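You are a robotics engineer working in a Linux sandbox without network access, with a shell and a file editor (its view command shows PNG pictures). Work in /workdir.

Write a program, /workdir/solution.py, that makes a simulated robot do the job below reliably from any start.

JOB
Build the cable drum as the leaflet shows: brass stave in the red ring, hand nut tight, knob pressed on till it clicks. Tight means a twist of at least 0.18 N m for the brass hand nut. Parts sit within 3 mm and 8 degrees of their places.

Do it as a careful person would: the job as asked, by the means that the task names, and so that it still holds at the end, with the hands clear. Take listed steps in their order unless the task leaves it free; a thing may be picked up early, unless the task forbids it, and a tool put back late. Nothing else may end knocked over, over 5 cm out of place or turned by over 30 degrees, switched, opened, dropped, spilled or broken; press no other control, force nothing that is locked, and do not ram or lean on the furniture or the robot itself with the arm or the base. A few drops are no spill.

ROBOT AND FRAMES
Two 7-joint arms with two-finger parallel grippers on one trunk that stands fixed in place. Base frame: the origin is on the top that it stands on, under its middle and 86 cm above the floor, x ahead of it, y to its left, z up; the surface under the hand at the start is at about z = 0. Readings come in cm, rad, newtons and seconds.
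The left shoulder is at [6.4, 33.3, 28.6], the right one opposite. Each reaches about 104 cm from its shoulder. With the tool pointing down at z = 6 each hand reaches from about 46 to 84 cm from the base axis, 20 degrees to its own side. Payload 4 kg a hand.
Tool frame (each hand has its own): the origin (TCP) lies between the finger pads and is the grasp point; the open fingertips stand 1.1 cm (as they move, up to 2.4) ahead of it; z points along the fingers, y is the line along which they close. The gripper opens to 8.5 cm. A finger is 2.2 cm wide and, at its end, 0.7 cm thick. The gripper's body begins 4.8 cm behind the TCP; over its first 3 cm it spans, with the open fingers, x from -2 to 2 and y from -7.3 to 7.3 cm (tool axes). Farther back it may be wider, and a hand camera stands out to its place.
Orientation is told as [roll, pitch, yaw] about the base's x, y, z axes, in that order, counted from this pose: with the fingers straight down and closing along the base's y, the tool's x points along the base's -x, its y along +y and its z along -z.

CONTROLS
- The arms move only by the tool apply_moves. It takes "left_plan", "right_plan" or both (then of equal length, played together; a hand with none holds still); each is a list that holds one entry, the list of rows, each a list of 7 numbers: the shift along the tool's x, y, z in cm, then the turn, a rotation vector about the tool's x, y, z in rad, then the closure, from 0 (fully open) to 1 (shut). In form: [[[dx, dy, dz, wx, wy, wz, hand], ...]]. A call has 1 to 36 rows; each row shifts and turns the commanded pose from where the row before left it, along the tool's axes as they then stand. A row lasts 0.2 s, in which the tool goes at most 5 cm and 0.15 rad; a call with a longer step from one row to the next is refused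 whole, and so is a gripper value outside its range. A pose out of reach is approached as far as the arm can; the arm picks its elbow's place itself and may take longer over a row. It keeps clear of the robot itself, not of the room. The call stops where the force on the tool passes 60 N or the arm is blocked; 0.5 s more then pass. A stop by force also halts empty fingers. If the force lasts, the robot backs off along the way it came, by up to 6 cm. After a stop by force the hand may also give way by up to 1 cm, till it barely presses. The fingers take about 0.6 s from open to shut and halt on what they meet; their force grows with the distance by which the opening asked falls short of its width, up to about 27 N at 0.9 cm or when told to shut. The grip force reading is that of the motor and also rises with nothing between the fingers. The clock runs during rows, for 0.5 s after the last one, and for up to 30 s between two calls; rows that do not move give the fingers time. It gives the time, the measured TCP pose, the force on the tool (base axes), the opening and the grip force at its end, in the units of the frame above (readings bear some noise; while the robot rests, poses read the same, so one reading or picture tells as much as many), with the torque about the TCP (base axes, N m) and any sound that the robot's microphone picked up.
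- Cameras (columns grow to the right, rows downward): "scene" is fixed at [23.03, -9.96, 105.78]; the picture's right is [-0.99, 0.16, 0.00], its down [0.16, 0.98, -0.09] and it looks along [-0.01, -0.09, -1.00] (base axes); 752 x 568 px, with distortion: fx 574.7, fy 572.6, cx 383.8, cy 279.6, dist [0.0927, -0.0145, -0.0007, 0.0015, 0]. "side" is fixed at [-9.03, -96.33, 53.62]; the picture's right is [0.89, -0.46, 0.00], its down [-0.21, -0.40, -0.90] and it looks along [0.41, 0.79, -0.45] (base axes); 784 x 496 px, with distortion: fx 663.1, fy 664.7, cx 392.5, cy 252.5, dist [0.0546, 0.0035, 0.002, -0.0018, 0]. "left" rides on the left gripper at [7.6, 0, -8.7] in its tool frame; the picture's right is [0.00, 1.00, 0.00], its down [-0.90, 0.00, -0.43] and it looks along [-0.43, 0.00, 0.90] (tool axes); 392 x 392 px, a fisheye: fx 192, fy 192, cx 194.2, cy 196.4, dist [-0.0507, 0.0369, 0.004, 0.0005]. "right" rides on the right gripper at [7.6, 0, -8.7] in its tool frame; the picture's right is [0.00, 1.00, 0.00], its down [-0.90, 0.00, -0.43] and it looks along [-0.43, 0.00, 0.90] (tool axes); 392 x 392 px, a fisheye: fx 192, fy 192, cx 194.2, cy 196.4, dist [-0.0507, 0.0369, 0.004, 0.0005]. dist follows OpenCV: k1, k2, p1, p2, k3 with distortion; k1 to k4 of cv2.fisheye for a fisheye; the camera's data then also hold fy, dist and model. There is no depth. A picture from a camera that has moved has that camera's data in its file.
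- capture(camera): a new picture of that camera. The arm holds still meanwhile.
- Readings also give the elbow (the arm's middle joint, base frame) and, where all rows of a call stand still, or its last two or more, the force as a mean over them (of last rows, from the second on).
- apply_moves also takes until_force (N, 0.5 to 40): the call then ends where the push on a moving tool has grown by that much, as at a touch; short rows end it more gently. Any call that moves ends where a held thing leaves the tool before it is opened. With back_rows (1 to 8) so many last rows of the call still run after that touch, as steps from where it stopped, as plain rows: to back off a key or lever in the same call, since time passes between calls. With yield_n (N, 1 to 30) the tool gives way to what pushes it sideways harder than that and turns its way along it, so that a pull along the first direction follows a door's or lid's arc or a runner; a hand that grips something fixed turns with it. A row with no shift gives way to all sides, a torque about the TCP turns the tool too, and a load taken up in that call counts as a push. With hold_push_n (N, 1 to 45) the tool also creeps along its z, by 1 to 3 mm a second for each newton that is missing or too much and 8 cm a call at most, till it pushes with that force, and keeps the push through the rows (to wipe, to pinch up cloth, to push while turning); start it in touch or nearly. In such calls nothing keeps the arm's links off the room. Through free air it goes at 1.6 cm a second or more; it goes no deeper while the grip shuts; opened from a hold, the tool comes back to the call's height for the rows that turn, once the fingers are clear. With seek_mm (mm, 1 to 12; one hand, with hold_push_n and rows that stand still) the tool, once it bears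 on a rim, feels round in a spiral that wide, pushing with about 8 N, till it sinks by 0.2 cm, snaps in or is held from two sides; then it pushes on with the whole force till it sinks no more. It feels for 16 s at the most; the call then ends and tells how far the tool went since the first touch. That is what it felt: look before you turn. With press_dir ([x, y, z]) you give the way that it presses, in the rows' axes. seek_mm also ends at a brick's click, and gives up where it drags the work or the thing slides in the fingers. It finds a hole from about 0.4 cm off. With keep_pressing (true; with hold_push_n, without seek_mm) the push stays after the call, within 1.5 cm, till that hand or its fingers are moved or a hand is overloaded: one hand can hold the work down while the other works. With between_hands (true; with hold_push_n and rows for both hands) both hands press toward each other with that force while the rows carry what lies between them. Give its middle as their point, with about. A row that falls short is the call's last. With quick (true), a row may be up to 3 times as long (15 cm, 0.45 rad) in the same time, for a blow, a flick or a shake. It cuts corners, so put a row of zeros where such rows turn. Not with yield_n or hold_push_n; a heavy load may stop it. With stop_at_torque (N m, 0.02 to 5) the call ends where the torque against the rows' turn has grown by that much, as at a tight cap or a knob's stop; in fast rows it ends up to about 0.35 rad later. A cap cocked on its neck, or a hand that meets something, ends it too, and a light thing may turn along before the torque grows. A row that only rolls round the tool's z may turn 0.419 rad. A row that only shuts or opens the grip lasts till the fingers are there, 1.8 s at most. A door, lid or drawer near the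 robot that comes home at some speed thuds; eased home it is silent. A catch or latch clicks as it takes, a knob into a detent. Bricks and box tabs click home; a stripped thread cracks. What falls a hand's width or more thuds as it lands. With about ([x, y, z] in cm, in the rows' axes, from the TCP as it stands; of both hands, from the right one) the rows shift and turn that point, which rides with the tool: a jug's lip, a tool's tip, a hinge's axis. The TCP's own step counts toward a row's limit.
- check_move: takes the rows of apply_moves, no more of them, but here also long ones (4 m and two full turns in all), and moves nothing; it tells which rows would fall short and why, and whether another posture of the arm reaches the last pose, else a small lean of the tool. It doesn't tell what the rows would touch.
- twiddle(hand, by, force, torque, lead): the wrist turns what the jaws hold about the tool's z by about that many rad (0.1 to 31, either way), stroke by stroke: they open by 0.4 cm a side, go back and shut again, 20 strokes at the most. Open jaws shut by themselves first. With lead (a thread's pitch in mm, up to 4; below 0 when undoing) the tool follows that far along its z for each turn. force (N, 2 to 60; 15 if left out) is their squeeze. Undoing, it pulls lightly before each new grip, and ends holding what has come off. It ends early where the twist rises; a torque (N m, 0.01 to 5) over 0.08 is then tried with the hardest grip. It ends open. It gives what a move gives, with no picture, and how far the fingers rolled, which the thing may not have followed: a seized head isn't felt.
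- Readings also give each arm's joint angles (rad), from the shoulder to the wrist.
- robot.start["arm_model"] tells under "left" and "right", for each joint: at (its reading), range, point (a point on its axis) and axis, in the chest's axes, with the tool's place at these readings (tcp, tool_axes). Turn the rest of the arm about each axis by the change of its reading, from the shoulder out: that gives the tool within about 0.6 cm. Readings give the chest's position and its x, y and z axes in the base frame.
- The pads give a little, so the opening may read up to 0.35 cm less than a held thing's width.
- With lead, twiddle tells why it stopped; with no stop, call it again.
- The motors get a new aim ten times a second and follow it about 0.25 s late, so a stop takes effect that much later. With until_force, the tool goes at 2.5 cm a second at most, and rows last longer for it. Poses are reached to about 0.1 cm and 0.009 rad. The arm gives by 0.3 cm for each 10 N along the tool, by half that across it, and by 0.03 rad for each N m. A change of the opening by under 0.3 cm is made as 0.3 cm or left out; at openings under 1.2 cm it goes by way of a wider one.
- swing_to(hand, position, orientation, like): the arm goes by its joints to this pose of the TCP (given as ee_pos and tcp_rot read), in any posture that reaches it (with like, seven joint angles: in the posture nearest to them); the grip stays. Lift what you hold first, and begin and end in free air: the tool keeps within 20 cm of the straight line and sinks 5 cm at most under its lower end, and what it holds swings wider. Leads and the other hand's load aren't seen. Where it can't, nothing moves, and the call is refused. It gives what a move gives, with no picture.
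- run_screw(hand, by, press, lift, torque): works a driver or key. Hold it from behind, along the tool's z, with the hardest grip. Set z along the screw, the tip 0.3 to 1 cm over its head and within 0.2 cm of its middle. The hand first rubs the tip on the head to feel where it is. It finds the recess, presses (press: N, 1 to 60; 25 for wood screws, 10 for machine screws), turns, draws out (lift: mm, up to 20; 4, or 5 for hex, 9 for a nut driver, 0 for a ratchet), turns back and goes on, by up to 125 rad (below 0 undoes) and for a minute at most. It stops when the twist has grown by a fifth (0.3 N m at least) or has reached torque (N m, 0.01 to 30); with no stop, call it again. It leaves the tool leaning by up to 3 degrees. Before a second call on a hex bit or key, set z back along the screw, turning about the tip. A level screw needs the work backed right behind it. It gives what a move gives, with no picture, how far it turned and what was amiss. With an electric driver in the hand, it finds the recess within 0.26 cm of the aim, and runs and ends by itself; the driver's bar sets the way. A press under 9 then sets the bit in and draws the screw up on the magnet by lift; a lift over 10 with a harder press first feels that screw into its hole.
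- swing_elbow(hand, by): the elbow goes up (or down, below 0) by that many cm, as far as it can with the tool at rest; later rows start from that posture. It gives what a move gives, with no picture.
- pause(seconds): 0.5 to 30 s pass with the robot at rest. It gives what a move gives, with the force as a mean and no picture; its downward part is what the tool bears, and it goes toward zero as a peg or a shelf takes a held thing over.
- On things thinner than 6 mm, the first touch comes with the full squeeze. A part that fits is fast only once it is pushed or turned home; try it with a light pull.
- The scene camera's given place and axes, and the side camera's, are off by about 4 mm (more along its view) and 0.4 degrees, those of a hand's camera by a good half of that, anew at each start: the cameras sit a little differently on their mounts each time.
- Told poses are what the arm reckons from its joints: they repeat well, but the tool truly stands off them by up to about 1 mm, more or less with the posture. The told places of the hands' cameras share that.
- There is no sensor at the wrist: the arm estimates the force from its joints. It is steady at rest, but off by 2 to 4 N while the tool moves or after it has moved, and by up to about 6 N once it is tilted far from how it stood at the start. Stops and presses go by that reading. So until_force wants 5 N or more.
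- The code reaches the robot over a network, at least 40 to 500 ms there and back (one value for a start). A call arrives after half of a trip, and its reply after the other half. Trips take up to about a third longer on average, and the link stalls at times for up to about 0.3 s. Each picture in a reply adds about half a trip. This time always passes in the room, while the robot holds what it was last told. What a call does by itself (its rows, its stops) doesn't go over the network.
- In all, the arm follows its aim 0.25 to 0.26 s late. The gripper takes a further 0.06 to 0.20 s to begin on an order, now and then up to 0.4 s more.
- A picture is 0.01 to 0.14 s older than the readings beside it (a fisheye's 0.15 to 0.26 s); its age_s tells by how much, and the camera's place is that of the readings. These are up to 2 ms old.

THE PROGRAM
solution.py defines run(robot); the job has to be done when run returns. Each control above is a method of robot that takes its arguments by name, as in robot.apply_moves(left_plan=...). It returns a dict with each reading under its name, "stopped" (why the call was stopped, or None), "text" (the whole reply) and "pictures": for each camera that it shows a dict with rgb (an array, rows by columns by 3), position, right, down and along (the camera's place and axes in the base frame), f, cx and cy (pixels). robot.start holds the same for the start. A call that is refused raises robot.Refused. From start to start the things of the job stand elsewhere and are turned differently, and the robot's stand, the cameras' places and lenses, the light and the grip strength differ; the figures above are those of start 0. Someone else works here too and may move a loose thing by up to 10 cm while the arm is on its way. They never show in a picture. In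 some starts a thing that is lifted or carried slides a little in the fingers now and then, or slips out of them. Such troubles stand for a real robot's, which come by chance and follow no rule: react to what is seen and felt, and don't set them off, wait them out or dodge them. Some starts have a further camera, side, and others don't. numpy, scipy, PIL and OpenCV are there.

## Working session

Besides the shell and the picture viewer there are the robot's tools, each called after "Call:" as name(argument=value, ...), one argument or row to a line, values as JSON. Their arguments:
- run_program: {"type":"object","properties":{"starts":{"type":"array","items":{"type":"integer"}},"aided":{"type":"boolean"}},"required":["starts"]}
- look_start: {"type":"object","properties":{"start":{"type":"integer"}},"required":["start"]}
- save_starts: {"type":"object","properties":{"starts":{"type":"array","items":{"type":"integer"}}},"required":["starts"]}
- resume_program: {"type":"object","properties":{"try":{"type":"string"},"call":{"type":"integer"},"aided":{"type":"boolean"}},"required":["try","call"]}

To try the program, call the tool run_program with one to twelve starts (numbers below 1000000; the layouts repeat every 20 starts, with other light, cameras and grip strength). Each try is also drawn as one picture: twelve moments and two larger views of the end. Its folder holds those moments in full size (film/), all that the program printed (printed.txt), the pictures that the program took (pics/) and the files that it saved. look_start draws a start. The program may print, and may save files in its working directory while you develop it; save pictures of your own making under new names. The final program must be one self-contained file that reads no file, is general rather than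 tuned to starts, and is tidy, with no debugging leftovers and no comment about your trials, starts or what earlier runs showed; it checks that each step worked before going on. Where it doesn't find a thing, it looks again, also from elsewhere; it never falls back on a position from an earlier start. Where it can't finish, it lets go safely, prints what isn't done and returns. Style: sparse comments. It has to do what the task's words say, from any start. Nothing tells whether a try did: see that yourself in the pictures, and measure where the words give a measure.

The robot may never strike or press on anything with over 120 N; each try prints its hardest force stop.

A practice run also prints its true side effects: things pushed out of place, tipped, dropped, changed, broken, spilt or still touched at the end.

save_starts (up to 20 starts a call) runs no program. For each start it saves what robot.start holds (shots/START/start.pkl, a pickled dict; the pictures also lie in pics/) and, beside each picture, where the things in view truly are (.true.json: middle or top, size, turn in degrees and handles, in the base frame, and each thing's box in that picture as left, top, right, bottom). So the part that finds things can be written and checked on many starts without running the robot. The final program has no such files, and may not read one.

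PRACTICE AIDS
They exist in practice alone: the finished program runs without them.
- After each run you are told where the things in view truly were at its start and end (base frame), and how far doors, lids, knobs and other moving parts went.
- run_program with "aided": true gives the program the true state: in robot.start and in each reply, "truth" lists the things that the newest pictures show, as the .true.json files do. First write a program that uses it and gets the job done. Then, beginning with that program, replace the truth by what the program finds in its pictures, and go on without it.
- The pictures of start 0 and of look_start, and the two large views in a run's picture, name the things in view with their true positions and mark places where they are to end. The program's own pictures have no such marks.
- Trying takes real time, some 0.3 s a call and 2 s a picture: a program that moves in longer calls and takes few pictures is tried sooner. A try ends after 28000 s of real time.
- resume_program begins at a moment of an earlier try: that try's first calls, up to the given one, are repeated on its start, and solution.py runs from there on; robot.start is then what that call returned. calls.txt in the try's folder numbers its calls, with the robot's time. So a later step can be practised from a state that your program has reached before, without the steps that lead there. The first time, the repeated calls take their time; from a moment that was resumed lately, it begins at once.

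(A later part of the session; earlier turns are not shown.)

```bash
cd /workdir && cat src/60_hand.py
```

```text
# ---------------------------------------------------------------- the robot

OPEN, TOUCH = 8.52, 8
HAND_CAMERA = frame((7.58, 0, -8.73), Rotation.from_euler('xyz', (-0.4437, 0, np.pi / 2)).as_matrix())
TRUNK = [rod((0, 0, 0), (0, 0, 5), 4.9), rod((0, 0, 5), (0, 0, 9), 3.5), rod((-1.2, 0, 11), (-30, 0, 130), 2.4),
         Thing(Body('bracket', [box(-12.5, 6.6, -3.1, 3.1, 8.5, 13)]), np.eye(4))]


def stages(start, end, pace=1.0, roll=0.13):
    """Poses along the straight way from start to end, at most pace cm and roll rad apart."""
    distance, angle = apart(start, end)
    count = int(max(distance / pace, angle / roll)) + 1
    return [between(start, end, (i + 1) / count) for i in range(count)]


class Link:
    """The robot with its latest readings and what it has heard."""

    def __init__(self, robot):
        self.robot, self.readings, self.sounds = robot, robot.start, ''

    def call(self, control, **arguments):
        try:
            self.readings = getattr(self.robot, control)(**arguments)
        except self.robot.Refused as refusal:
            raise Unreachable(f'{control} was refused: {refusal}') from refusal
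        self.sounds += str(self.readings.get('heard') or '')
        return self.readings['stopped']


class Hand:
    """One arm with its gripper and camera. load is what it holds, placed in the tool frame."""

    def __init__(self, link, side):
        self.link, self.side = link, side
        start = link.readings
        chest = frame(start['chest position'], np.array(start['chest axes']).T)
        self.arm = Arm(start['arm_model'][side], chest)
        self.mount = Mount(HAND_CAMERA)
        self.closure, self.load, self.settled = 0.0, None, True
        foot = self.arm.points[0] * (1, 1, 0)
        self.column = [rod(foot, foot + 22 * EZ, 5.0), rod(foot + 22 * EZ, foot + 34 * EZ, 7.0)]

    def reading(self, name):
        return np.array(self.link.readings[f'{self.side}_{name}'], float)

    @property
    def pose(self):
        rot = Rotation.from_euler('xyz', self.reading('tcp_rot')).as_matrix()
        return frame(self.reading('ee_pos'), rot @ TOOL_DOWN)

    @property
    def posture(self):
        return self.reading('joint angles')

    @property
    def gap(self):
        return float(self.reading('finger_gap'))

    @property
    def balls(self):
        return hand_balls(self.gap, self.load)

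    def as_obstacle(self):
        shoulder, elbow, wrist = self.arm.joints(self.arm.links(self.posture))[0][1::2]
        ends = ((shoulder, elbow, 7), (elbow, wrist, 6.5), (wrist, carry(self.pose, -3 * EZ), 9.5))
        return self.column + [rod(a - 6 * unit(b - a), b + 6 * unit(b - a), radius, 2.0) for a, b, radius in ends]

    def as_blockers(self, jaws_only):
        pieces = jaw_pieces(round(self.gap, 1)) + ([] if jaws_only else [WRIST])
        limbs = np.column_stack([self.arm.limbs(self.posture), LIMB_RADII])
        return ([np.column_stack([placed(self.pose, piece), piece[:, 3]]) for piece in pieces]
                + ([] if jaws_only else [limbs[:5], limbs[4:]]))

    def follow(self, poses, **options):
        """Leads the tool through the poses, one a row. Gives the reason if it was stopped."""
        self.settled = False
        for first in range(0, len(poses), 34):
            rows, last = [], self.pose
            for pose in poses[first:first + 34]:
                step = inverse(last) @ pose
                rows.append([*map(float, step[:3, 3]), *map(float, turn_vector(step[:3, :3])), self.closure])
                last = pose
            stopped = self.link.call('apply_moves', **{f'{self.side}_plan': [rows]}, **options)
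            if stopped:
                return stopped
        return None

    def glide(self, *goals, pace=3.0, **options):
        ways = [stages(a, b, pace) for a, b in zip([self.pose, *goals], goals)]
        return self.follow(sum(ways, []), **options)

    def ease(self, *goals, pace=1.0):
        """Glides to the goals, and raises Trouble at a touch."""
        stopped = self.glide(*goals, pace=pace, until_force=TOUCH)
        if stopped:
            raise Trouble(f'the hand was stopped: {stopped}')

    @property
    def twist(self):
        """The torque against a clockwise turn, seen from above. It is off by an amount that changes slowly."""
        return self.reading('torque')[2]

    @property
    def holds(self):
        return self.load is not None and self.gap > 0.3

    @property
    def held(self):
        return Thing(self.load.body, self.pose @ self.load.pose)

    def open_to(self, gap):
        self.closure = float(np.clip(1 - gap / OPEN, 0, 1))
        return self.follow([self.pose])

    def swing(self, posture, pose):
        self.settled = False
        return self.link.call('swing_to', hand=self.side, position=pose[:3, 3].tolist(), like=posture.tolist(),
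                              orientation=Rotation.from_matrix(pose[:3, :3] @ TOOL_DOWN).as_euler('xyz').tolist())

    def traced(self, things, posture, poses, balls, room):
        """The posture at the end of a glide through the poses, if that keeps room from the things."""
        path = self.arm.trace(posture, poses)
        return path[-1] if path is not None and self.arm.clearance(things, path[1:], balls).min() > room else None

    def travel(self, things, posture):
        """Goes to the posture by a clear way: along straight lines where the arm can, else by its joints."""
        for via in self.arm.route(things, self.posture, posture, self.balls):
            pose = self.arm.tool(via)
            room = min(1.8, self.arm.clearance(things, np.array([self.posture, via]), self.balls).min() - 0.2)
            end = self.traced(things, self.posture, stages(self.pose, pose, 1.5, 0.07), self.balls, room)
            if end is not None and np.abs(end - via).max() < 0.25:
                stopped = self.glide(pose, pace=2.0 if self.load else 4.0)
            else:
                stopped = self.swing(via, pose)
            if stopped:
                raise Trouble(f'the arm was stopped on its way: {stopped}')

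    def options(self, things, goals, costs, balls, room, start=None):
        """(cost, goal's index, posture) for the goals that can be reached with room to spare, the cheapest first."""
        goals, costs = np.asarray(goals), np.asarray(costs, float)
        index = np.flatnonzero(hand_clearance(things, goals, balls, room + 0.1) > room)
        if not len(index):
            return []
        postures = self.arm.postures(goals[index])
        row, column = np.nonzero(~np.isnan(postures[..., 0]))
        index, postures = index[row], postures[row, column]
        gaps = clearance(things, self.arm.limbs(postures), LIMB_RADII, 6.0)
        steps = np.abs(postures - (self.posture if start is None else start))
        costs = (costs[index] + self.arm.strain(postures) + 0.1 * (6 - gaps) + 0.25 * steps.max(1) + 0.05 * steps.sum(1)
                 + 0.4 * np.abs(postures[:, 2]))
        return [(costs[i], index[i], postures[i]) for i in np.argsort(costs) if gaps[i] > 1.5]

    def viewpoints(self, target, distance):
        """Tool poses from which the camera has the target well in view, and how far each leans."""
        leans = [np.zeros(3)] + list(with_z(polar(0.4, around(6)), 0))
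        rots = np.array([turn(lean) @ turn(EZ * yaw) @ TOOL_DOWN for lean in leans for yaw in around(12)])
        reach = self.mount.pose[:3, 3] + distance * unit(np.array((-0.15, 0, 1)))
        return np.array([frame(target - rot @ reach, rot) for rot in rots]), np.arccos(-rots[:, 2, 2].clip(-1, 1))
```

```bash
cd /workdir && cat src/20_parts.py src/70_bench.py
```

```text
# ---------------------------------------------------------------- the parts

WOOD, BLACK, STEEL, DULL_STEEL, BRASS, DULL_BRASS, AMBER, ORANGE, RED, BLUE, PAPER = range(11)
LOOKS = np.array([  # brightness, warmth and tint of each stuff, and their spread
    [(0.0, 0.21, 0.01), (0.55, 0.065, 0.06)], [(-1.0, 0.04, -0.05), (0.4, 0.09, 0.06)],
    [(-0.2, 0.01, -0.035), (0.65, 0.06, 0.05)], [(-0.4, 0.15, -0.01), (0.5, 0.13, 0.06)],
    [(-0.25, 0.23, 0.24), (0.7, 0.09, 0.07)], [(-0.7, 0.42, 0.28), (0.6, 0.18, 0.12)],
    [(-0.7, 0.76, 0.63), (0.5, 0.22, 0.25)], [(-0.35, 0.52, -0.3), (0.45, 0.14, 0.1)],
    [(-0.4, 0.28, -0.7), (0.45, 0.12, 0.25)], [(-0.5, -0.27, -0.07), (0.5, 0.12, 0.08)],
    [(0.4, 0.0, -0.01), (0.3, 0.045, 0.07)]], np.float32)
MIRRORING_BENCH = np.array([{STEEL: DULL_STEEL, BRASS: DULL_BRASS}.get(stuff, stuff) for stuff in range(len(LOOKS))])
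HOLES = polar(4.2, around(6, -np.pi / 2))
CRANK_THROW = 6.0

BASE = Body('drum shaft', [
    Tube(6.5, 0, 1.2, BLACK), Tube(0.8, 1.2, 10.8, STEEL),
    Tube(hexagon(1.2), 10.8, 12.95, STEEL), Tube(0.39, 13.0, 14.7, STEEL)],
    [(0.42, 1.2, at) for at in HOLES] + [(1.27, 1.2, HOLES[0])])
SLEEVE = Body('sleeve', [Tube(1.29, 0, 5.0, STEEL, 0.83)])
SILVER_STAVE, BRASS_STAVE = (
    Body(name, [Tube(0.7, 0.92, 5.88, stuff), Tube(0.32, 0.03, 0.92, stuff), Tube(0.32, 5.88, 6.77, stuff)])
    for name, stuff in (('silver stave', STEEL), ('brass stave', AMBER)))
FLANGE = Body('top flange', [Tube(6.0, 0.03, 0.67, BLACK, 0.83), Tube(1.7, 0.67, 2.18, BRASS, 0.82)],
              [(0.41, 0.67, at) for at in HOLES])
BEARING = Body('bearing', [Tube(1.73, 0, 1.0, STEEL, 1.46), Tube(1.46, 0, 1.0, RED, 1.07),
                           Tube(1.07, 0, 1.0, STEEL, 0.82)])
COLLAR = Body('collar', [Tube(1.28, 0.02, 1.38, BLUE, 0.83)])
TEETH = polar(np.tile([2.75, 2.75, 2.25, 2.13, 2.25], 12),
              (around(12)[:, None] + np.radians([-2, 2, 8, 15, 22])).ravel())
SPROCKET = Body('sprocket', [Tube(TEETH, 0, 0.45, STEEL, hexagon(1.28)), Tube(1.45, 0.45, 1.3, STEEL, hexagon(1.28))])
LEVER = np.vstack([polar(1.05, np.linspace(-1.52, 1.52, 9)) + (CRANK_THROW / 2, 0),
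                   polar(1.38, np.linspace(1.52, 4.763, 11)) - (CRANK_THROW / 2, 0)])
CRANK = Body('crank arm', [Tube(LEVER, 0, 0.9, ORANGE, at=(CRANK_THROW / 2, 0)),
                           Tube(0.38, 0.9, 2.9, STEEL, at=(CRANK_THROW, 0))], [(hexagon(1.28), 0.9, (0, 0))])
WASHER = Body('washer', [Tube(1.28, 0.02, 0.39, STEEL, 0.44)])
NUT = Body('hand nut', [Tube(1.57, 0.65, 1.6, BRASS, 0.42), Tube(0.9, 0, 0.65, BRASS, 0.42)])
KNOB = Body('knob', [Ball(1.5, (0, 0, 2.1), BLACK), Tube(0.84, 0, 0.9, BLACK, 0.4)])

# The trays' frames: under the washer's post and under the brass stave's hole.
SMALL_TRAY = Body('tray of small parts', [
    box(-14.5, 3.5, -10, 16, 0, 1), box(-9.4, -8.6, 11, 15, 1, 1.8), box(-3.4, -2.6, 11, 15, 1, 1.8),
    Tube(0.3, 1, 2.0, WOOD, at=(-11, 6)), Tube(0.8, 1, 1.8, WOOD), Tube(0.3, 1.8, 2.4, WOOD)])
STAVE_TRAY = Body('tray of staves', [
    box(-9, 9, -9.5, 16.5, 0, 1), box(-8, 8, -7.3, 1.3, 1, 2), Tube(0.75, 1, 2.2, WOOD, at=(0, 9.5))])
RACK = [(SILVER_STAVE if x or y else BRASS_STAVE, np.array((x, y, 1.1))) for y in (0, -6) for x in (0, -5.8, 5.8)]
FULL_RACK = reduce(lambda body, slot: body.joined(*slot), RACK, STAVE_TRAY)
FULL_POST = SMALL_TRAY.joined(WASHER, 1.8 * EZ)
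TRAYS, STAVES = (SMALL_TRAY, STAVE_TRAY), (SILVER_STAVE, BRASS_STAVE)
TWO_ENDED = (*STAVES, SLEEVE, BEARING, COLLAR, WASHER)
LAYING_TILTS = {KNOB: (0, 104), **dict.fromkeys(STAVES, (90, 70, 50)), **dict.fromkeys((NUT, BEARING), (0, 30, 90)),
                **dict.fromkeys((FLANGE, SPROCKET, CRANK, WASHER), (0, 30, 55, 70))}

# The leaflet's frame: the middle of its foot, x toward the wall. The sheet leans back along its own x.
SHEET, SHEET_LEAN = Body('leaflet', [box(0, 29.7, -21, 21, -0.2, 0, PAPER)]), frame(rot=turn(-1.09 * EY))
SHEET_MASK = Body('leaflet', [box(-0.8, 31, -23, 23, -1, 0.3)])
KEEP_OUT = [Body(name, [box(*span)]) for name, span in (
    ('wall', (18, 40, -90, 90, 0, 120)), ('drawers', (3.5, 20, -12, 43, 34, 80)),
    ('shelf', (-11, 20, -12, 90, 76, 90)), ('tins and cups', (1.5, 20, 21, 80, 8, 19)),
    ('their feet', (8, 20, 21, 80, 0, 8)))]


# ---------------------------------------------------------------- the bench

UNSEEN = Thing(Body('what may stand on the bench', [box(-60, 120, -110, 110, 0, 8.5)]), np.eye(4))
DRUM_SEEN, DRUM_GONE = 0.37, 0.34
SLANT = 0.5
FOLDED = (-2.5, -1.0, -0.6, 1.6, 0, 0.4, 0), (2.5, 0.5, 0.6, 2.25, 0, 1.6, 0)  # joint ranges of an arm at rest


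def openness(things, spots, body):
    """How much room there is at spots of the bench for the body and for a hand above it."""
    return clearance(things, spots[:, None] + np.outer((0.5, 11, 22), EZ), np.array([body.reach, 5, 8]), 4, -99)


class Bench:
    """The robot's two hands, what is known of the things around them, and the pictures that tell it."""

    def __init__(self, robot):
        self.link = Link(robot)
        self.hands = [Hand(self.link, side) for side in HANDS]
        self.hand = self.worker = self.hands[0]
        self.room, self.trays, self.loose, self.taken, self.seated, self.shots = [], [], [], [], [], []
        self.base = self.leaflet = None

    def other(self, hand):
        return self.hands[hand is self.hands[0]]

    def obstacles(self, hand=None):
        hand = hand or self.hand
        return TRUNK + hand.column + self.other(hand).as_obstacle() + self.room + self.trays + self.loose + [self.base]

    def shot(self, camera, picture):
        blockers = [piece for hand in self.hands for piece in hand.as_blockers(hand.side == camera)]
        if camera not in HANDS:
            return Shot(picture, Mount(camera_pose(picture)), blockers=blockers)
        hand = self.hands[HANDS.index(camera)]
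        return Shot(picture, hand.mount, hand.pose, blockers)

    def look(self, camera=None):
        if not all(hand.settled for hand in self.hands):
            self.link.call('pause', seconds=0.5)
            for hand in self.hands:
                hand.settled = True
        camera = camera or self.hand.side
        return self.shot(camera, self.link.robot.capture(camera=camera)['pictures'][camera])

    def go_to_first(self, hand, postures):
        """Goes to the first of the postures to which there is a way, and gives its index."""
        for index, posture in enumerate(postures[:5]):
            with suppress(Unreachable):
                hand.travel(self.obstacles(hand) + [UNSEEN], posture)
                return index
        raise Unreachable(f'the {hand.side} arm finds no way to where it should be')

    def look_at(self, target, distance, unlike=(), slant=0.0, axis=EZ):
        """A picture of the target from above, with the camera turned otherwise than in the shots unlike.

        With slant, it is taken from aside by that angle, and across the axis if that leans.
        """
        views = [self.hand.viewpoints(target, distance * scale) for scale in (1, 1.25)]
        goals = np.concatenate([poses for poses, _ in views])
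        costs = np.concatenate([2 * leans + 0.8 * i for i, (_, leans) in enumerate(views)])
        for shot in unlike:
            costs += 3 * np.maximum(goals[:, :3, 0] @ shot.carrier[:3, 0] + 0.2, 0)
        if slant:
            eyes = (goals @ self.hand.mount.pose)[:, :3, 3]
            ways = unit(eyes - target)
            costs += 7 * np.maximum(slant - np.arccos(ways[:, 2]), 0) + 5 * np.abs(ways[:, :2] @ axis[:2])
            costs += 4 * self.base.hides(eyes, target + EZ)
        options = self.hand.options(self.obstacles() + [UNSEEN], goals, costs, self.hand.balls, 2.0)
        self.go_to_first(self.hand, [posture for _, _, posture in options])
        return self.look()

    def survey_spots(self):
        """Points on either side of the base, along the wall, where the parts are laid out."""
        x, y, _ = local(self.leaflet, self.base.pose[:3, 3])
        return carry(self.leaflet, np.array([(-12, y + 20, 1), (-24, y + 19, 1), (-25, y - 14, 1), (-25, y - 30, 1),
                                             (-12, y - 28, 1), (-12, y - 14, 1)]))

    def park(self, hand):
        """Takes a hand out of the way of the other."""
        worker = self.other(hand)
        postures = worker.arm.postures(np.array([frame(spot + EZ * z, turn(EZ * yaw) @ TOOL_DOWN) for z in (5, 20)
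                                                 for spot in self.survey_spots() for yaw in (0, 2)])).reshape(-1, 7)
        postures = postures[~np.isnan(postures[:, 0])]
        swept = np.vstack([worker.arm.limbs(postures).reshape(-1, 3), worker.arm.tool(postures)[:, :3, 3]])
        arm, start = hand.arm, hand.posture
        folded = np.random.default_rng(0).uniform(*FOLDED, (1500, 7))
        folded[:, 6] = np.clip(start[6], -2.5, 2.5)
        tools, limbs = arm.tool(folded)[:, :3, 3], arm.limbs(folded)
        gaps = cKDTree(swept).query(np.concatenate([limbs, tools[:, None]], 1))[0].min(1)
        room = arm.clearance(self.obstacles(hand) + [UNSEEN], folded, hand.balls, 5.0)
        fine = (room > 3.5) & (tools[:, 2] > 28) & (limbs[:, -1, 2] < 66)
        costs = (0.25 * np.maximum(35 - gaps, 0) + 0.1 * np.maximum(local(self.leaflet, tools)[:, 0] + 10, 0)
                 + np.abs(folded - start).max(1))
        self.go_to_first(hand, folded[fine][np.argsort(costs[fine])])

    def set_room(self, leaflet):
        self.leaflet = leaflet
        self.room = [Thing(SHEET, leaflet @ SHEET_LEAN, 0.6)] + [Thing(body, leaflet) for body in KEEP_OUT]

    def looks_at(self, target, count, slant=0.0, axis=EZ):
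        shots = []
        for _ in range(count):
            shots.append(self.look_at(target, 23, shots, slant, axis))
        return shots

    def get_bearings(self):
        """Finds the drum and the leaflet in the fixed cameras, and chooses the hand that is nearer to them."""
        pictures, shots = self.link.readings['pictures'], []
        for _ in range(3):
            shots += [self.shot(camera, pictures[camera]) for camera in pictures]
            self.base = find_base(shots)
            leaflet = self.base and find_leaflet(shots, self.base.middle)
            if leaflet is not None:
                break
            for hand in self.hands:
                hand.glide(shifted(hand.pose, 4 * EZ + 7 * EY * np.sign(hand.arm.shoulder[1])), until_force=8)
            pictures = {camera: self.link.robot.capture(camera=camera)['pictures'][camera] for camera in pictures}
        else:
            raise Trouble('the drum shaft and the leaflet are not in sight')
        self.set_room(leaflet)
        self.hand = self.worker = min(self.hands, key=lambda hand: np.linalg.norm(hand.arm.shoulder - self.base.middle))
        self.park(self.other(self.hand))

    def calibrate(self, shots):
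        """Corrects the hand camera's mount, and the drum's place, from looks at the drum from several sides."""
        reaches = 4, 4, 3, 3, 2, 1.5, 1.5, 1.2
        self.base = fit(self.base.body, self.base.pose, shots, FLAT, reaches, mount=self.hand.mount)

    def survey(self):
        spots = self.survey_spots()
        shots = [self.look_at(spot, 22, self.shots[i:i + 1]) for i, spot in enumerate(spots[:2])]
        shots += self.looks_at(self.base.pose[:3, 3] + EZ, 3)
        self.base = find_base(shots[2:]) or self.base
        self.shots = shots + [self.look_at(spot, 22, self.shots[i:i + 1]) for i, spot in enumerate(spots[2:], 5)]

    def patch(self, shots, further=0):
        """The stretch of the bench on which the parts are laid out, or a wider one."""
        y = local(self.leaflet, self.base.pose[:3, 3])[1]
        return Patch(shots, self.leaflet, (-40 - 3 * further, 2 + further), (y - 43 - further, y + 33 + further))

    def fixtures(self):
        columns = self.hands[0].column + self.hands[1].column
        return TRUNK + columns + [Thing(SHEET_MASK, self.leaflet @ SHEET_LEAN), self.base]

    def known(self, but=None):
        return [thing for thing in self.fixtures() + self.trays + self.loose if thing is not but]

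    def find_trays(self):
        """The two trays, with the staves and the washer on them."""
        for attempt in range(4):
            self.survey()
            self.base = find_base(self.shots) or self.base
            self.calibrate(self.shots)
            if attempt < 2 and any(self.drum_is_gone(shot) for shot in self.shots):
                with suppress(Trouble):
                    self.find_drum()
                continue
            patch, self.trays, self.loose = self.patch(self.shots), [], []
            for full, tray, stuff, slots in ((FULL_RACK, STAVE_TRAY, AMBER, RACK),
                                             (FULL_POST, SMALL_TRAY, STEEL, [(WASHER, 1.8 * EZ)])):
                found = find_tray(full, patch.spots(stuff, 1.25, 3, self.known())[0][:8], self.shots, self.known())
                if found:
                    self.trays.append(Thing(tray, found.pose))
                    self.loose += [Thing(body, found.pose @ frame(offset)) for body, offset in slots]
            if len(self.trays) == 2:
                return patch
        raise Trouble('the trays are not in sight')

    def take_stock(self):
        self.get_bearings()
        patch, doubtful = self.find_trays(), []
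        for body in (FLANGE, CRANK, COLLAR, BEARING, NUT, SPROCKET, KNOB, SLEEVE):
            found, worth = find_part(body, patch, self.known())
            if worth > PLAUSIBLE and (body in TWO_ENDED or tilt(found.pose) < (0.3 if body is KNOB else 0.7)):
                self.loose.append(found)
            else:
                doubtful.append(found or Thing(body, self.base.pose))
        for part in doubtful:
            self.loose.append(self.search(part))

    def hiding_places(self):
        """Points on and beside the drum, where a part does not stand out."""
        points = [with_z(polar(3.5, around(6)), 8 if self.covered else 2), with_z(polar(8, around(12)), 1)]
        if any(step.body is CRANK for step in self.seated):
            points.append([(2.5, 0, 14), (4.5, 0, 14)])
        return carry(self.base.pose, np.vstack(points))

    def search(self, lost):
        """Looks for a part: below where it was lost, then around there, then all over the bench."""
        body, near, shots, examined = lost.body, lost.middle * (1, 1, 0) + EZ, [], []
        rings = [near + with_z(polar(radius, around(count)), 0) for radius, count in ((11, 4), (28, 8))]
        hints, origins = [near], [part for part in self.taken[-1:] if part.body is body]
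        for spots, enough in zip(([near] * 2, rings[0], self.survey_spots(), rings[1], self.survey_spots()),
                                 (PLAUSIBLE, PLAUSIBLE, PLAUSIBLE, 0.19, 0.16)):
            for spot in spots:
                if -56 < local(self.leaflet, spot)[0] < 2:
                    with suppress(Unreachable):
                        beside = [shot for shot in shots if np.hypot(*(shot.eye - spot)[:2]) < 14]
                        shots.append(self.look_at(spot, 23, beside, SLANT * (len(shots) < 2)))
            found, worth = find_part(body, self.patch(shots, 6), self.known(), hints, origins)
            plain = worth > SURE and np.sin(tilt(found.pose)) < 0.3 and np.linalg.norm(found.middle - near) < 10
            if worth > 0.1 and not plain and all(np.linalg.norm(found.middle - spot) > 3 for spot in examined):
                examined.append(found.middle)
                with suppress(Unreachable):
                    shots += self.looks_at(found.middle, 2, SLANT, found.pose[:3, 2])
                found, worth = find_part(body, self.patch(shots, 6), self.known(), [found.middle], origins)
            if worth > enough:
                return found
            hints = [near, *examined, *self.hiding_places()]
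        raise Impasse(f'the {body.name} is not in sight')

    def recount(self, place):
        """Looks whether the loose parts around a place still lie as they did, and finds those that do not."""
        for part in [part for part in self.loose if part.distance(place) < 14]:
            try:
                self.sight_part(part, [self.look_at(part.middle, 20)])
            except Trouble:
                self.loose.remove(part)
                with suppress(Trouble):
                    part = self.search(part)
                self.loose.append(part)

    def free_spots(self, body):
        """Places on the bare bench near the drum with room for the body and the hand, the best first."""
        spots = self.base.pose[:3, 3] + with_z(np.vstack([polar(r, around(30)) for r in (12, 15, 18, 22, 26)]), 0)
        gaps = openness(self.known() + self.room, spots, body)
        bare = seen_as(self.shots, spots[:, None] + with_z(polar(body.reach + 1, around(8)), 0), WOOD)[0].mean(1)
        reach = np.abs(np.linalg.norm((spots - self.worker.arm.shoulder)[:, :2], axis=1) - 45)
        worth = np.where(gaps > 1, gaps + 5 * np.minimum(bare, 0.6) - 0.3 * np.maximum(reach - 12, 0), -99)
        chosen = []
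        for i in np.argsort(-worth):
            if worth[i] > 2 and all(np.linalg.norm(spots[i] - spot) > 5 for spot in chosen):
                chosen.append(spots[i])
        return chosen[:5]

    def sight_part(self, part, shots):
        """The loose part, corrected by close shots. Raises Trouble if they do not show it there."""
        others = self.known(but=part)
        steady = abs(steady_tilt(part.body, part.pose) - tilt(part.pose)) < 0.003
        fits = [fit(part.body, pose, shots[-1:] if steady else shots, FLAT if steady else LEANING, others=others)
                for pose in (part.pose, slide(part.body, part.pose, shots[-1:], window(0.75, 0.15), others)[0])]
        found, worth = max(((found, merit(found, shots[-1:], others)) for found in fits), key=merit_of)
        if worth < DOUBTFUL:
            raise Trouble(f'the {part.body.name} is not where it was')
        return found

    @property
    def covered(self):
        """Whether the flange is over the staves, where it hides how the drum is turned."""
        return bool(self.trays) and not any(part.body is FLANGE for part in self.loose)

    def drum_in_view(self, shot, others=()):
        return shot.shows(carry(self.base.pose, with_z(polar(6, around(16)), 1.2)), others).mean() > 0.6

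    def sight_drum(self, shot, others=()):
        """Corrects the drum's place from a close shot. False if the shot does not show it there."""
        body, others = self.base.body, list(others) + self.loose
        slack = FLAT if self.drum_in_view(shot, others) and not self.covered else UNTURNED
        found = fit(body, self.base.pose, [shot], slack, others=others)
        rivals = [self.base.pose @ spin(angle) for angle in (-0.17, 0.17) if slack is FLAT]
        if found.support < 0.45:
            rivals.append(slide(body, self.base.pose, [shot], window(1.6, 0.2), others)[0])
        for pose in rivals:
            moved = fit(body, pose, [shot], slack, (4, 3, 2, 1.5), others)
            found = moved if moved.support > found.support + 0.07 else found
        if found.support > DRUM_SEEN:
            self.base = found
        return found.support > DRUM_SEEN

    def drum_is_gone(self, shot):
        """Whether a shot that has the drum's place well in view shows no drum there."""
        return (self.drum_in_view(shot) and np.linalg.norm(self.base.middle - shot.eye) < 38
                and fit(self.base.body, self.base.pose, [shot], UNTURNED, others=self.loose).support < DRUM_GONE)

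    def find_drum(self):
        """Looks for the drum around the place where it stood. Gives how far it has been moved."""
        hand, body, before, shots = self.hand, self.base.body, self.base.pose, []
        hand.ease(raised(hand.pose, max(19 - placed(hand.pose, hand.balls)[:, 2].min(), 0)), pace=2.0)
        for _ in range(4):
            shots.append(self.look_at(before[:3, 3] + 12 * EZ, 23, shots))
            if hand.load:
                shots[-1].clear = shots[-1].without([hand.held])
            if len(shots) == 1:
                continue
            patch = Patch(shots, before, (-20, 20), (-20, 20), [6.9 if self.covered else 1.2], 0.6)
            for centre in patch.spots(BLACK, 6.3, others=self.loose)[0][:3]:
                guesses = [slide(body, frame(centre * (1, 1, 0), before[:3, :3]) @ spin(a), shots, window(2.4, 0.2))
                           for a in np.linspace(-0.45, 0.45, 11)]
                found = fit(body, max(guesses, key=merit_of)[0], shots, FLAT, (4, 3, 2, 1.5), self.loose)
                if found.support > DRUM_SEEN:
                    unturned = fit(body, frame(found.pose[:3, 3], before[:3, :3]), shots, UNTURNED, others=self.loose)
                    self.base = unturned if apart(found.pose, before)[1] < 0.05 and self.covered else found
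                    return apart(self.base.pose, before)[0]
        raise Impasse('the drum is not in sight')

    def sight_load(self, shot):
        """Corrects how the hand holds its load, which may have slid between the fingers. Gives how well it shows."""
        hand, held, closing = self.hand, self.hand.held, self.hand.pose[:3, 1]
        if held.body is KNOB:
            held = Thing(KNOB, rolled_knob(held.pose, closing, shot, [self.base]))
        axis = held.pose[:3, 2]
        across = unit(np.cross(closing, axis))
        slack, axes = HELD_BY_FLATS if held.body is SPROCKET else HELD, np.column_stack([across, closing, axis])
        shifts = np.outer(np.arange(-0.6, 0.65, 0.1), across)
        starts = held.pose, slide(held.body, held.pose, [shot], shifts, [self.base])[0]
        found, slid = (fit(held.body, pose, [shot], slack, others=[self.base], axes=axes) for pose in starts)
        found = slid if slid.support > found.support + 0.07 else found
        if found.support > 0.35:
            hand.load = Thing(held.body, inverse(hand.pose) @ found.pose)
        return found.support
```

```bash
cd /workdir && cat src/80_grip.py
```

```text
# ---------------------------------------------------------------- the steps and their grips

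TURNS = 24
SPINS = np.array([spin(angle) for angle in around(TURNS)])
LEANS, OVERTURNED = np.radians(np.arange(-105, 106, 15)), np.radians(np.arange(120, 241, 15))
CRUISE = 10.5
GRAZE = 0.17  # how much nearer than to other things the fingertips may come to what a part lies on

Grip = namedtuple('Grip', 'cost width opening poses')  # the tool's poses on a part, at each turn about it
Plan = namedtuple('Plan', 'cost pose grip turn way posture')  # the part's pose, the way up, the posture at its top


def with_openings(cost, width, poses):
    return [Grip(cost, width, width + 1.8, poses), Grip(cost + 0.7, width, width + 0.8, poses)]


def band_grips(body, width, band, best_lean, place=0.0, spins=SPINS, extra=0.0, roll=0.0, leans=LEANS):
    """Grips across a band of the body, about an upright axis at x = place."""
    low, high = band
    tip, line, grips = tip_depth(width), np.linspace(low, high, 21)[:, None] * EZ, []
    heights = np.linspace(low, high, 7)[3:6] if high - low > 2 else [(low + high) / 2]
    itself, balls = [Thing(body, np.eye(4))], hand_balls(width + 0.6)
    depths = 0.05, 0.2, 0.35, 0.55, 0.8, 1.2
    for lean, height, across, depth in itertools.product(leans, heights, (0, -0.5, 0.5), depths):
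        tool = frame(EZ * height, TOOL_DOWN @ turn(EY * lean)) @ spin(roll) @ frame((across, 0, depth - tip))
        x, _, z = local(tool, line).T
        inside = np.minimum(1.1 - np.abs(x), tip - z)
        held = np.mean(inside > 0) * (high - low) / min(high - low, 2.0)
        poses = frame(EX * place) @ spins @ tool
        if (held > 0.4 and inside.max() > min(0.3, (high - low) / 2)
                and hand_clearance(itself, poses, balls, floor=-99).min() > 0.12):
            weak = 2.5 * (1 - min(held, 1)) + 1.5 * max(0.8 - inside.max(), 0) + 0.3 * abs(across)
            grips += with_openings(extra + weak + 0.1 * (high - height) + 1.5 * abs(lean - best_lean), width, poses)
    return grips


def end_grips(body):
    """Grips from one end face to the other."""
    tool = frame(body.middle, np.column_stack([EY, EZ, EX]))
    return [grip for depth in (0.1, 0.6) for across in (0, -0.7, 0.7) for grip in with_openings(
        2 - depth + abs(across), body.height, SPINS @ tool @ frame((across, 0, depth - tip_depth(body.height))))]


class Step:
    """A part, its seat in the drum, and the band of it that is pinched. Heights count from the seat.

    mouth: where the part meets its guide. catch: below this it is on its last guide. early: where it may be let go.
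    folds, play: in how many ways it fits about its axis, and how loosely. lean: the fingers' best slant to that axis.
    """

    def __init__(self, body, seat, width, band, lean, catch, mouth=None, early=0.0, folds=TURNS, play=0.0):
        self.body, self.seat, self.width, self.band, self.lean = body, frame(seat), width, band, lean
        self.catch, self.early, self.folds, self.play = catch, early, folds, play
        self.mouth = mouth or BASE.height - seat[2]
        self.hover = max(self.mouth + 3, CRUISE - seat[2])

    @cached_property
    def grips(self):
        if self.body is CRANK:
            return sorted((grip for x in (0, 1.5, 3) for grip in band_grips(
                CRANK, self.width - 0.11 * x, self.band, self.lean, x, SPINS[::12], 0.05 * x * x)), key=cost_of)
        spins = SPINS[2::4] if self.body is SPROCKET else SPINS  # the sprocket's hub has six flats
        return sorted(band_grips(self.body, self.width, self.band, self.lean, 0.0, spins), key=cost_of)

    @cached_property
    def any_grips(self):
        """Also those that only serve to move the part elsewhere."""
        body, width, band = self.body, self.width, self.band
        grips = self.grips + (end_grips(body) if body in (*TWO_ENDED, KNOB) else [])
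        if body in (KNOB, NUT):
            grips += band_grips(body, width, band, np.pi, leans=OVERTURNED)
        if body is KNOB:
            grips += [grip for roll in (-0.5, 0.5) for grip in band_grips(body, width, band, 1.3, roll=roll)]
        if body is SPROCKET:
            grips += band_grips(body, 5.5, (0, 0.45), np.pi, spins=SPINS[::2], leans=OVERTURNED)
        if body is CRANK:
            grips += band_grips(body, 0.76, (1.0, 2.9), 0.0, CRANK_THROW)
            grips += band_grips(body, width - 0.33, band, np.pi, CRANK_THROW / 2, SPINS[::12], leans=OVERTURNED)
        if body in STAVES:
            grips += band_grips(body, 0.64, (5.95, 6.8), 1.2, extra=1.0)
        snug = [grip._replace(opening=grip.width + 0.35) for grip in grips if grip.opening < grip.width + 1]
        return sorted(grips, key=cost_of) + sorted(snug, key=cost_of)


STEPS = (
    [Step(SLEEVE, (0, 0, 1.2), 2.6, (0, 5), 0.6, catch=9.0)]
    + [Step(SILVER_STAVE if i else BRASS_STAVE, (*HOLES[i], 0.3), 1.4, (0.9, 5.9), 0.0, catch=0.5, mouth=0.9)
       for i in (1, 2, 3, 4, 5, 0)]
    + [Step(FLANGE, (0, 0, 6.2), 3.4, (0.7, 2.2), 0.5, catch=0.55, folds=6, play=0.025),
       Step(BEARING, (0, 0, 8.4), 3.5, (0, 1), 0.25, catch=1.9),
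       Step(COLLAR, (0, 0, 9.4), 2.6, (0, 1.4), 0.25, catch=0.95),
       Step(SPROCKET, (0, 0, 10.8), 2.6, (0.45, 1.3), 0.25, catch=1.6, folds=6, play=0.06),
       Step(CRANK, (0, 0, 12.1), 2.7, (0, 0.9), 0.25, catch=0.45, folds=1, play=0.05),
       Step(WASHER, (0, 0, 13.0), 2.6, (0, 0.4), 0.25, catch=1.2, early=0.35),
       Step(NUT, (0, 0, 13.4), 3.2, (0.65, 1.6), 0.0, catch=1.1, early=0.75),
       Step(KNOB, (CRANK_THROW, 0, 13.0), 3.0, (1.8, 2.4), 0.0, catch=1.0, mouth=2.0, early=0.15)])


def step_for(body):
    return next(step for step in STEPS if step.body is body)


def alike(part):
    """The poses that a part may be taken to have."""
    return [part.pose] + [turned(part.body, part.pose, OVERTURN)] * (part.body in TWO_ENDED)


def ways_up(tools, rise, slant=0.0):
    """For each tool pose, shifts that lead it up by rise with the fingers on either side of a part.

    With slant, the way bends toward the tool's own axis once the part is off the ground.
    """
    closing = tools[:, :3, 1]
    ups = unit(EZ - closing * closing[:, 2:])
    backs = unit((1 - slant) * ups - slant * tools[:, :3, 2])
    lengths = (np.maximum(rise, CRUISE + 2.4 - tools[:, 2, 3]) - 1.3) / np.maximum(backs[:, 2], 0.7)
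    further = lengths[:, None, None] * np.array([0, 0, 0.2, 0.45, 0.7, 1])[:, None] * backs[:, None]
    return further + 1.3 * (np.arange(6) > 0)[:, None] * ups[:, None]


def reachings(hand, things, goals, ways, gaps, costs=0.0, start=None):
    """(cost, goal's index, posture at the way's top) for the goals that the hand can go down to along their ways."""
    balls, index = sweep_balls(*gaps), np.arange(len(goals))
    trays = [thing for thing in things if thing.body in TRAYS]
    beside = [thing for thing in things if thing.body not in TRAYS]
    solid = beside + [Thing(tray.body, raised(tray.pose, -GRAZE)) for tray in trays]
    for stage in range(5):
        index = index[hand_clearance(solid, shifted(goals[index], ways[index, stage]), balls, 0.2, -GRAZE) > 0.1]
        if not len(index):
            return []
    crowding = 1 - hand_clearance(beside, goals[index], balls, 1.0, -99)
    grazing = 0.1 - hand_clearance(trays, goals[index], balls, 0.1)
    costs = np.broadcast_to(costs, len(goals))[index] + 1.5 * crowding + 5 * grazing
    options = hand.options(things, shifted(goals[index], ways[index, 5]), costs, balls, 0.5, start)
    if not options:
        return []
    costs, chosen, tops = map(np.array, zip(*options))
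    index, q, fine = index[chosen], tops, True
    for stage in (4, 3, 2, 0):
        before, (q, miss) = q, hand.arm.solve(shifted(goals[index], ways[index, stage]), q, 4)
        fine &= (miss < 0.05) & (hand.arm.room_to_turn(q) > 0.08) & (np.abs(q - before).max(1) < 0.5)
    fine &= clearance(things, hand.arm.limbs(q), LIMB_RADII) > 1.0
    costs += hand.arm.strain(q)
    return [(costs[i], index[i], tops[i]) for i in np.argsort(costs) if fine[i]]


def picks(hand, things, drum, part, grip, slant, failed):
    """Plans to take the part with this grip, the best first. Tool poses like the failed ones cost more."""
    threaded = drum.distance(part.middle) < 0.5 and part.middle[2] > 3
    rise = (BASE.height + 2 if threaded else CRUISE) - lowest(part.body, part.pose)
    plans = []
    for pose in alike(part):
        tools = pose @ grip.poses
        ways = ways_up(tools, rise, slant)
        costs = grip.cost + slant + sum(3.0 * ((tools * tool)[:, :3, :3].sum((1, 2)) > 2.85) for tool in failed)
        plans += [Plan(cost, pose, grip, i, ways[i], top) for cost, i, top in
                  reachings(hand, things, tools, ways, (grip.opening, grip.width), costs)]
    return sorted(plans, key=cost_of)


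def seatings(hand, things, drum, step, tools, width, start=None):
    """Reachings for tool poses that have the part on its seat or, failing that, well on its guide."""
    mouth = carry(drum.pose @ step.seat, EZ * (step.mouth + 0.5))
    blind = drum.hides((tools @ hand.mount.pose)[:, :3, 3], mouth)
    for rise in np.unique(np.minimum(step.early + np.array([0, 0.4, 0.8]), step.catch)):
        goals = shifted(tools, EZ * rise)
        options = reachings(hand, things, goals, ways_up(goals, step.hover - rise), (width + 0.8, width),
                            2 * blind + 3 * (rise - step.early), start)
        if options:
            break
    return options


def plan_to_seat(hand, things, drum, step, part, failed):
    """The best plan to take the part in a way in which it can also be seated, or None."""
    plans, seat = [], drum.pose @ step.seat
    for slant, grip in itertools.product((0.0, 1.0), step.grips):
        if plans and grip.cost + 4 * slant + 2 > min(plans, key=cost_of).cost:
            continue
        found = picks(hand, things, drum, part, grip, slant, failed)[:16]
        ends = found and seatings(hand, things, drum, step, seat @ grip.poses, grip.width, found[0].posture)
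        for plan in found:
            onward = [cost + 0.15 * np.abs(top - plan.posture).max() for cost, i, top in ends
                      if (i - plan.turn) % max(len(grip.poses) // step.folds, 1) == 0]
            if onward:
                plans.append(plan._replace(cost=plan.cost + min(onward)))
    return min(plans, key=cost_of, default=None)


def layings(hand, things, spots, tool, load, width):
    """(tool pose, way, posture at its top) to lay the load on one of the spots, as upright as it can be left."""
    held = tool @ load.pose
    axis = held[:3, 2] * (-1 if load.body in TWO_ENDED and held[2, 2] < 0 else 1)
    toward = unit(axis[:2]) if abs(axis[2]) < 0.9 else unit(np.cross(tool[:3, 1], EZ)[:2])
    for lean in np.radians(LAYING_TILTS.get(load.body, (0, 90))):
        sides = (1, -1) if abs(axis[2]) > 0.9 and abs(tilt(held) - lean) > 0.5 else (1,)
        axes = [np.r_[side * toward * np.sin(max(lean, 0.01)), np.cos(lean)] for side in sides]
        poses = [frame(rot=swing(axis, goal) @ held[:3, :3]) @ frame(-load.body.middle) for goal in axes]
        poses = [raised(pose, 0.1 - lowest(load.body, pose)) @ inverse(load.pose) for pose in poses]
        tools = np.concatenate([frame(spot) @ SPINS[::2] @ pose for spot in spots for pose in poses])
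        ways = ways_up(tools, CRUISE)
        costs = np.linspace(0, 1.5, len(tools))
        for _, i, top in reachings(hand, things, tools, ways, (width + 0.8, width), costs)[:8]:
            yield tools[i], ways[i], top


def plan_to_move(hand, things, drum, part, spots, failed):
    """A plan to take the part in any way in which it can be laid on one of the spots, or None."""
    for slant, grip in itertools.product((0.0, 1.0), step_for(part.body).any_grips):
        for plan in picks(hand, things, drum, part, grip, slant, failed)[:2]:
            tool = grip.poses[plan.turn]
            if next(layings(hand, things, spots, plan.pose @ tool, Thing(part.body, inverse(tool)), grip.width), None):
                return plan
    return None


def ways_out(things, part):
    """Shifts by which the part can slide into the open, the best first. Along its axis it does not roll."""
    axis, spot = part.pose[:3, 2], part.middle * (1, 1, 0)
    shifts = with_z(np.vstack([polar(length, around(24, np.arctan2(axis[1], axis[0]))) for length in (2, 4, 7)]), 0)
    paths = carry(raised(part.pose, 0.2), part.body.skin[0][::3]) + np.linspace(0.1 * shifts, shifts, 10)[:, :, None]
    gains = (openness(things, spot + shifts, part.body) - openness(things, spot[None], part.body)
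             - 0.15 * np.abs(np.cross(shifts, axis)[:, 2]) - 0.05 * np.linalg.norm(shifts, axis=1))
    free = clearance(things, paths, 0.0, 0.1, -99).min(0) > -0.2
    return [shifts[i] for i in np.argsort(-gains) if free[i] and gains[i] > 0.3]


def plan_to_drag(hand, things, drum, part):
    """A plan to rest the shut fingers on the part, and the shift by which they then slide it. Else None."""
    skin = carry(part.pose, part.body.skin[0])
    top = frame((*part.middle[:2], skin[np.hypot(*(skin - part.middle).T[:2]) < 1.2, 2].max()))
    plans = []
    for lean, slant in itertools.product(LEANS[np.abs(LEANS) < 1.1], (0.0, 1.0)):
        tool = frame(rot=TOOL_DOWN @ turn(EY * lean)) @ frame((1.1 * np.sign(lean), 0, -tip_depth(0)))
        grip = Grip(4 * abs(lean), 0.0, 2.0, inverse(part.pose) @ top @ SPINS @ tool)
        plans += picks(hand, things, drum, part, grip, slant, [])[:3]
    for shift, plan in itertools.product(ways_out(things, part)[:12], sorted(plans, key=cost_of)):
        corners = [shifted(plan.pose @ plan.grip.poses[plan.turn], offset)
                   for offset in (*plan.way[[5, 1, 0]], *(shift + plan.way[[0, 1, 5]]))]
        poses = sum(map(stages, corners, corners[1:]), [])
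        if hand.traced(things, plan.posture, poses, sweep_balls(0), 0.1) is not None:
            return plan, shift
    return None
```

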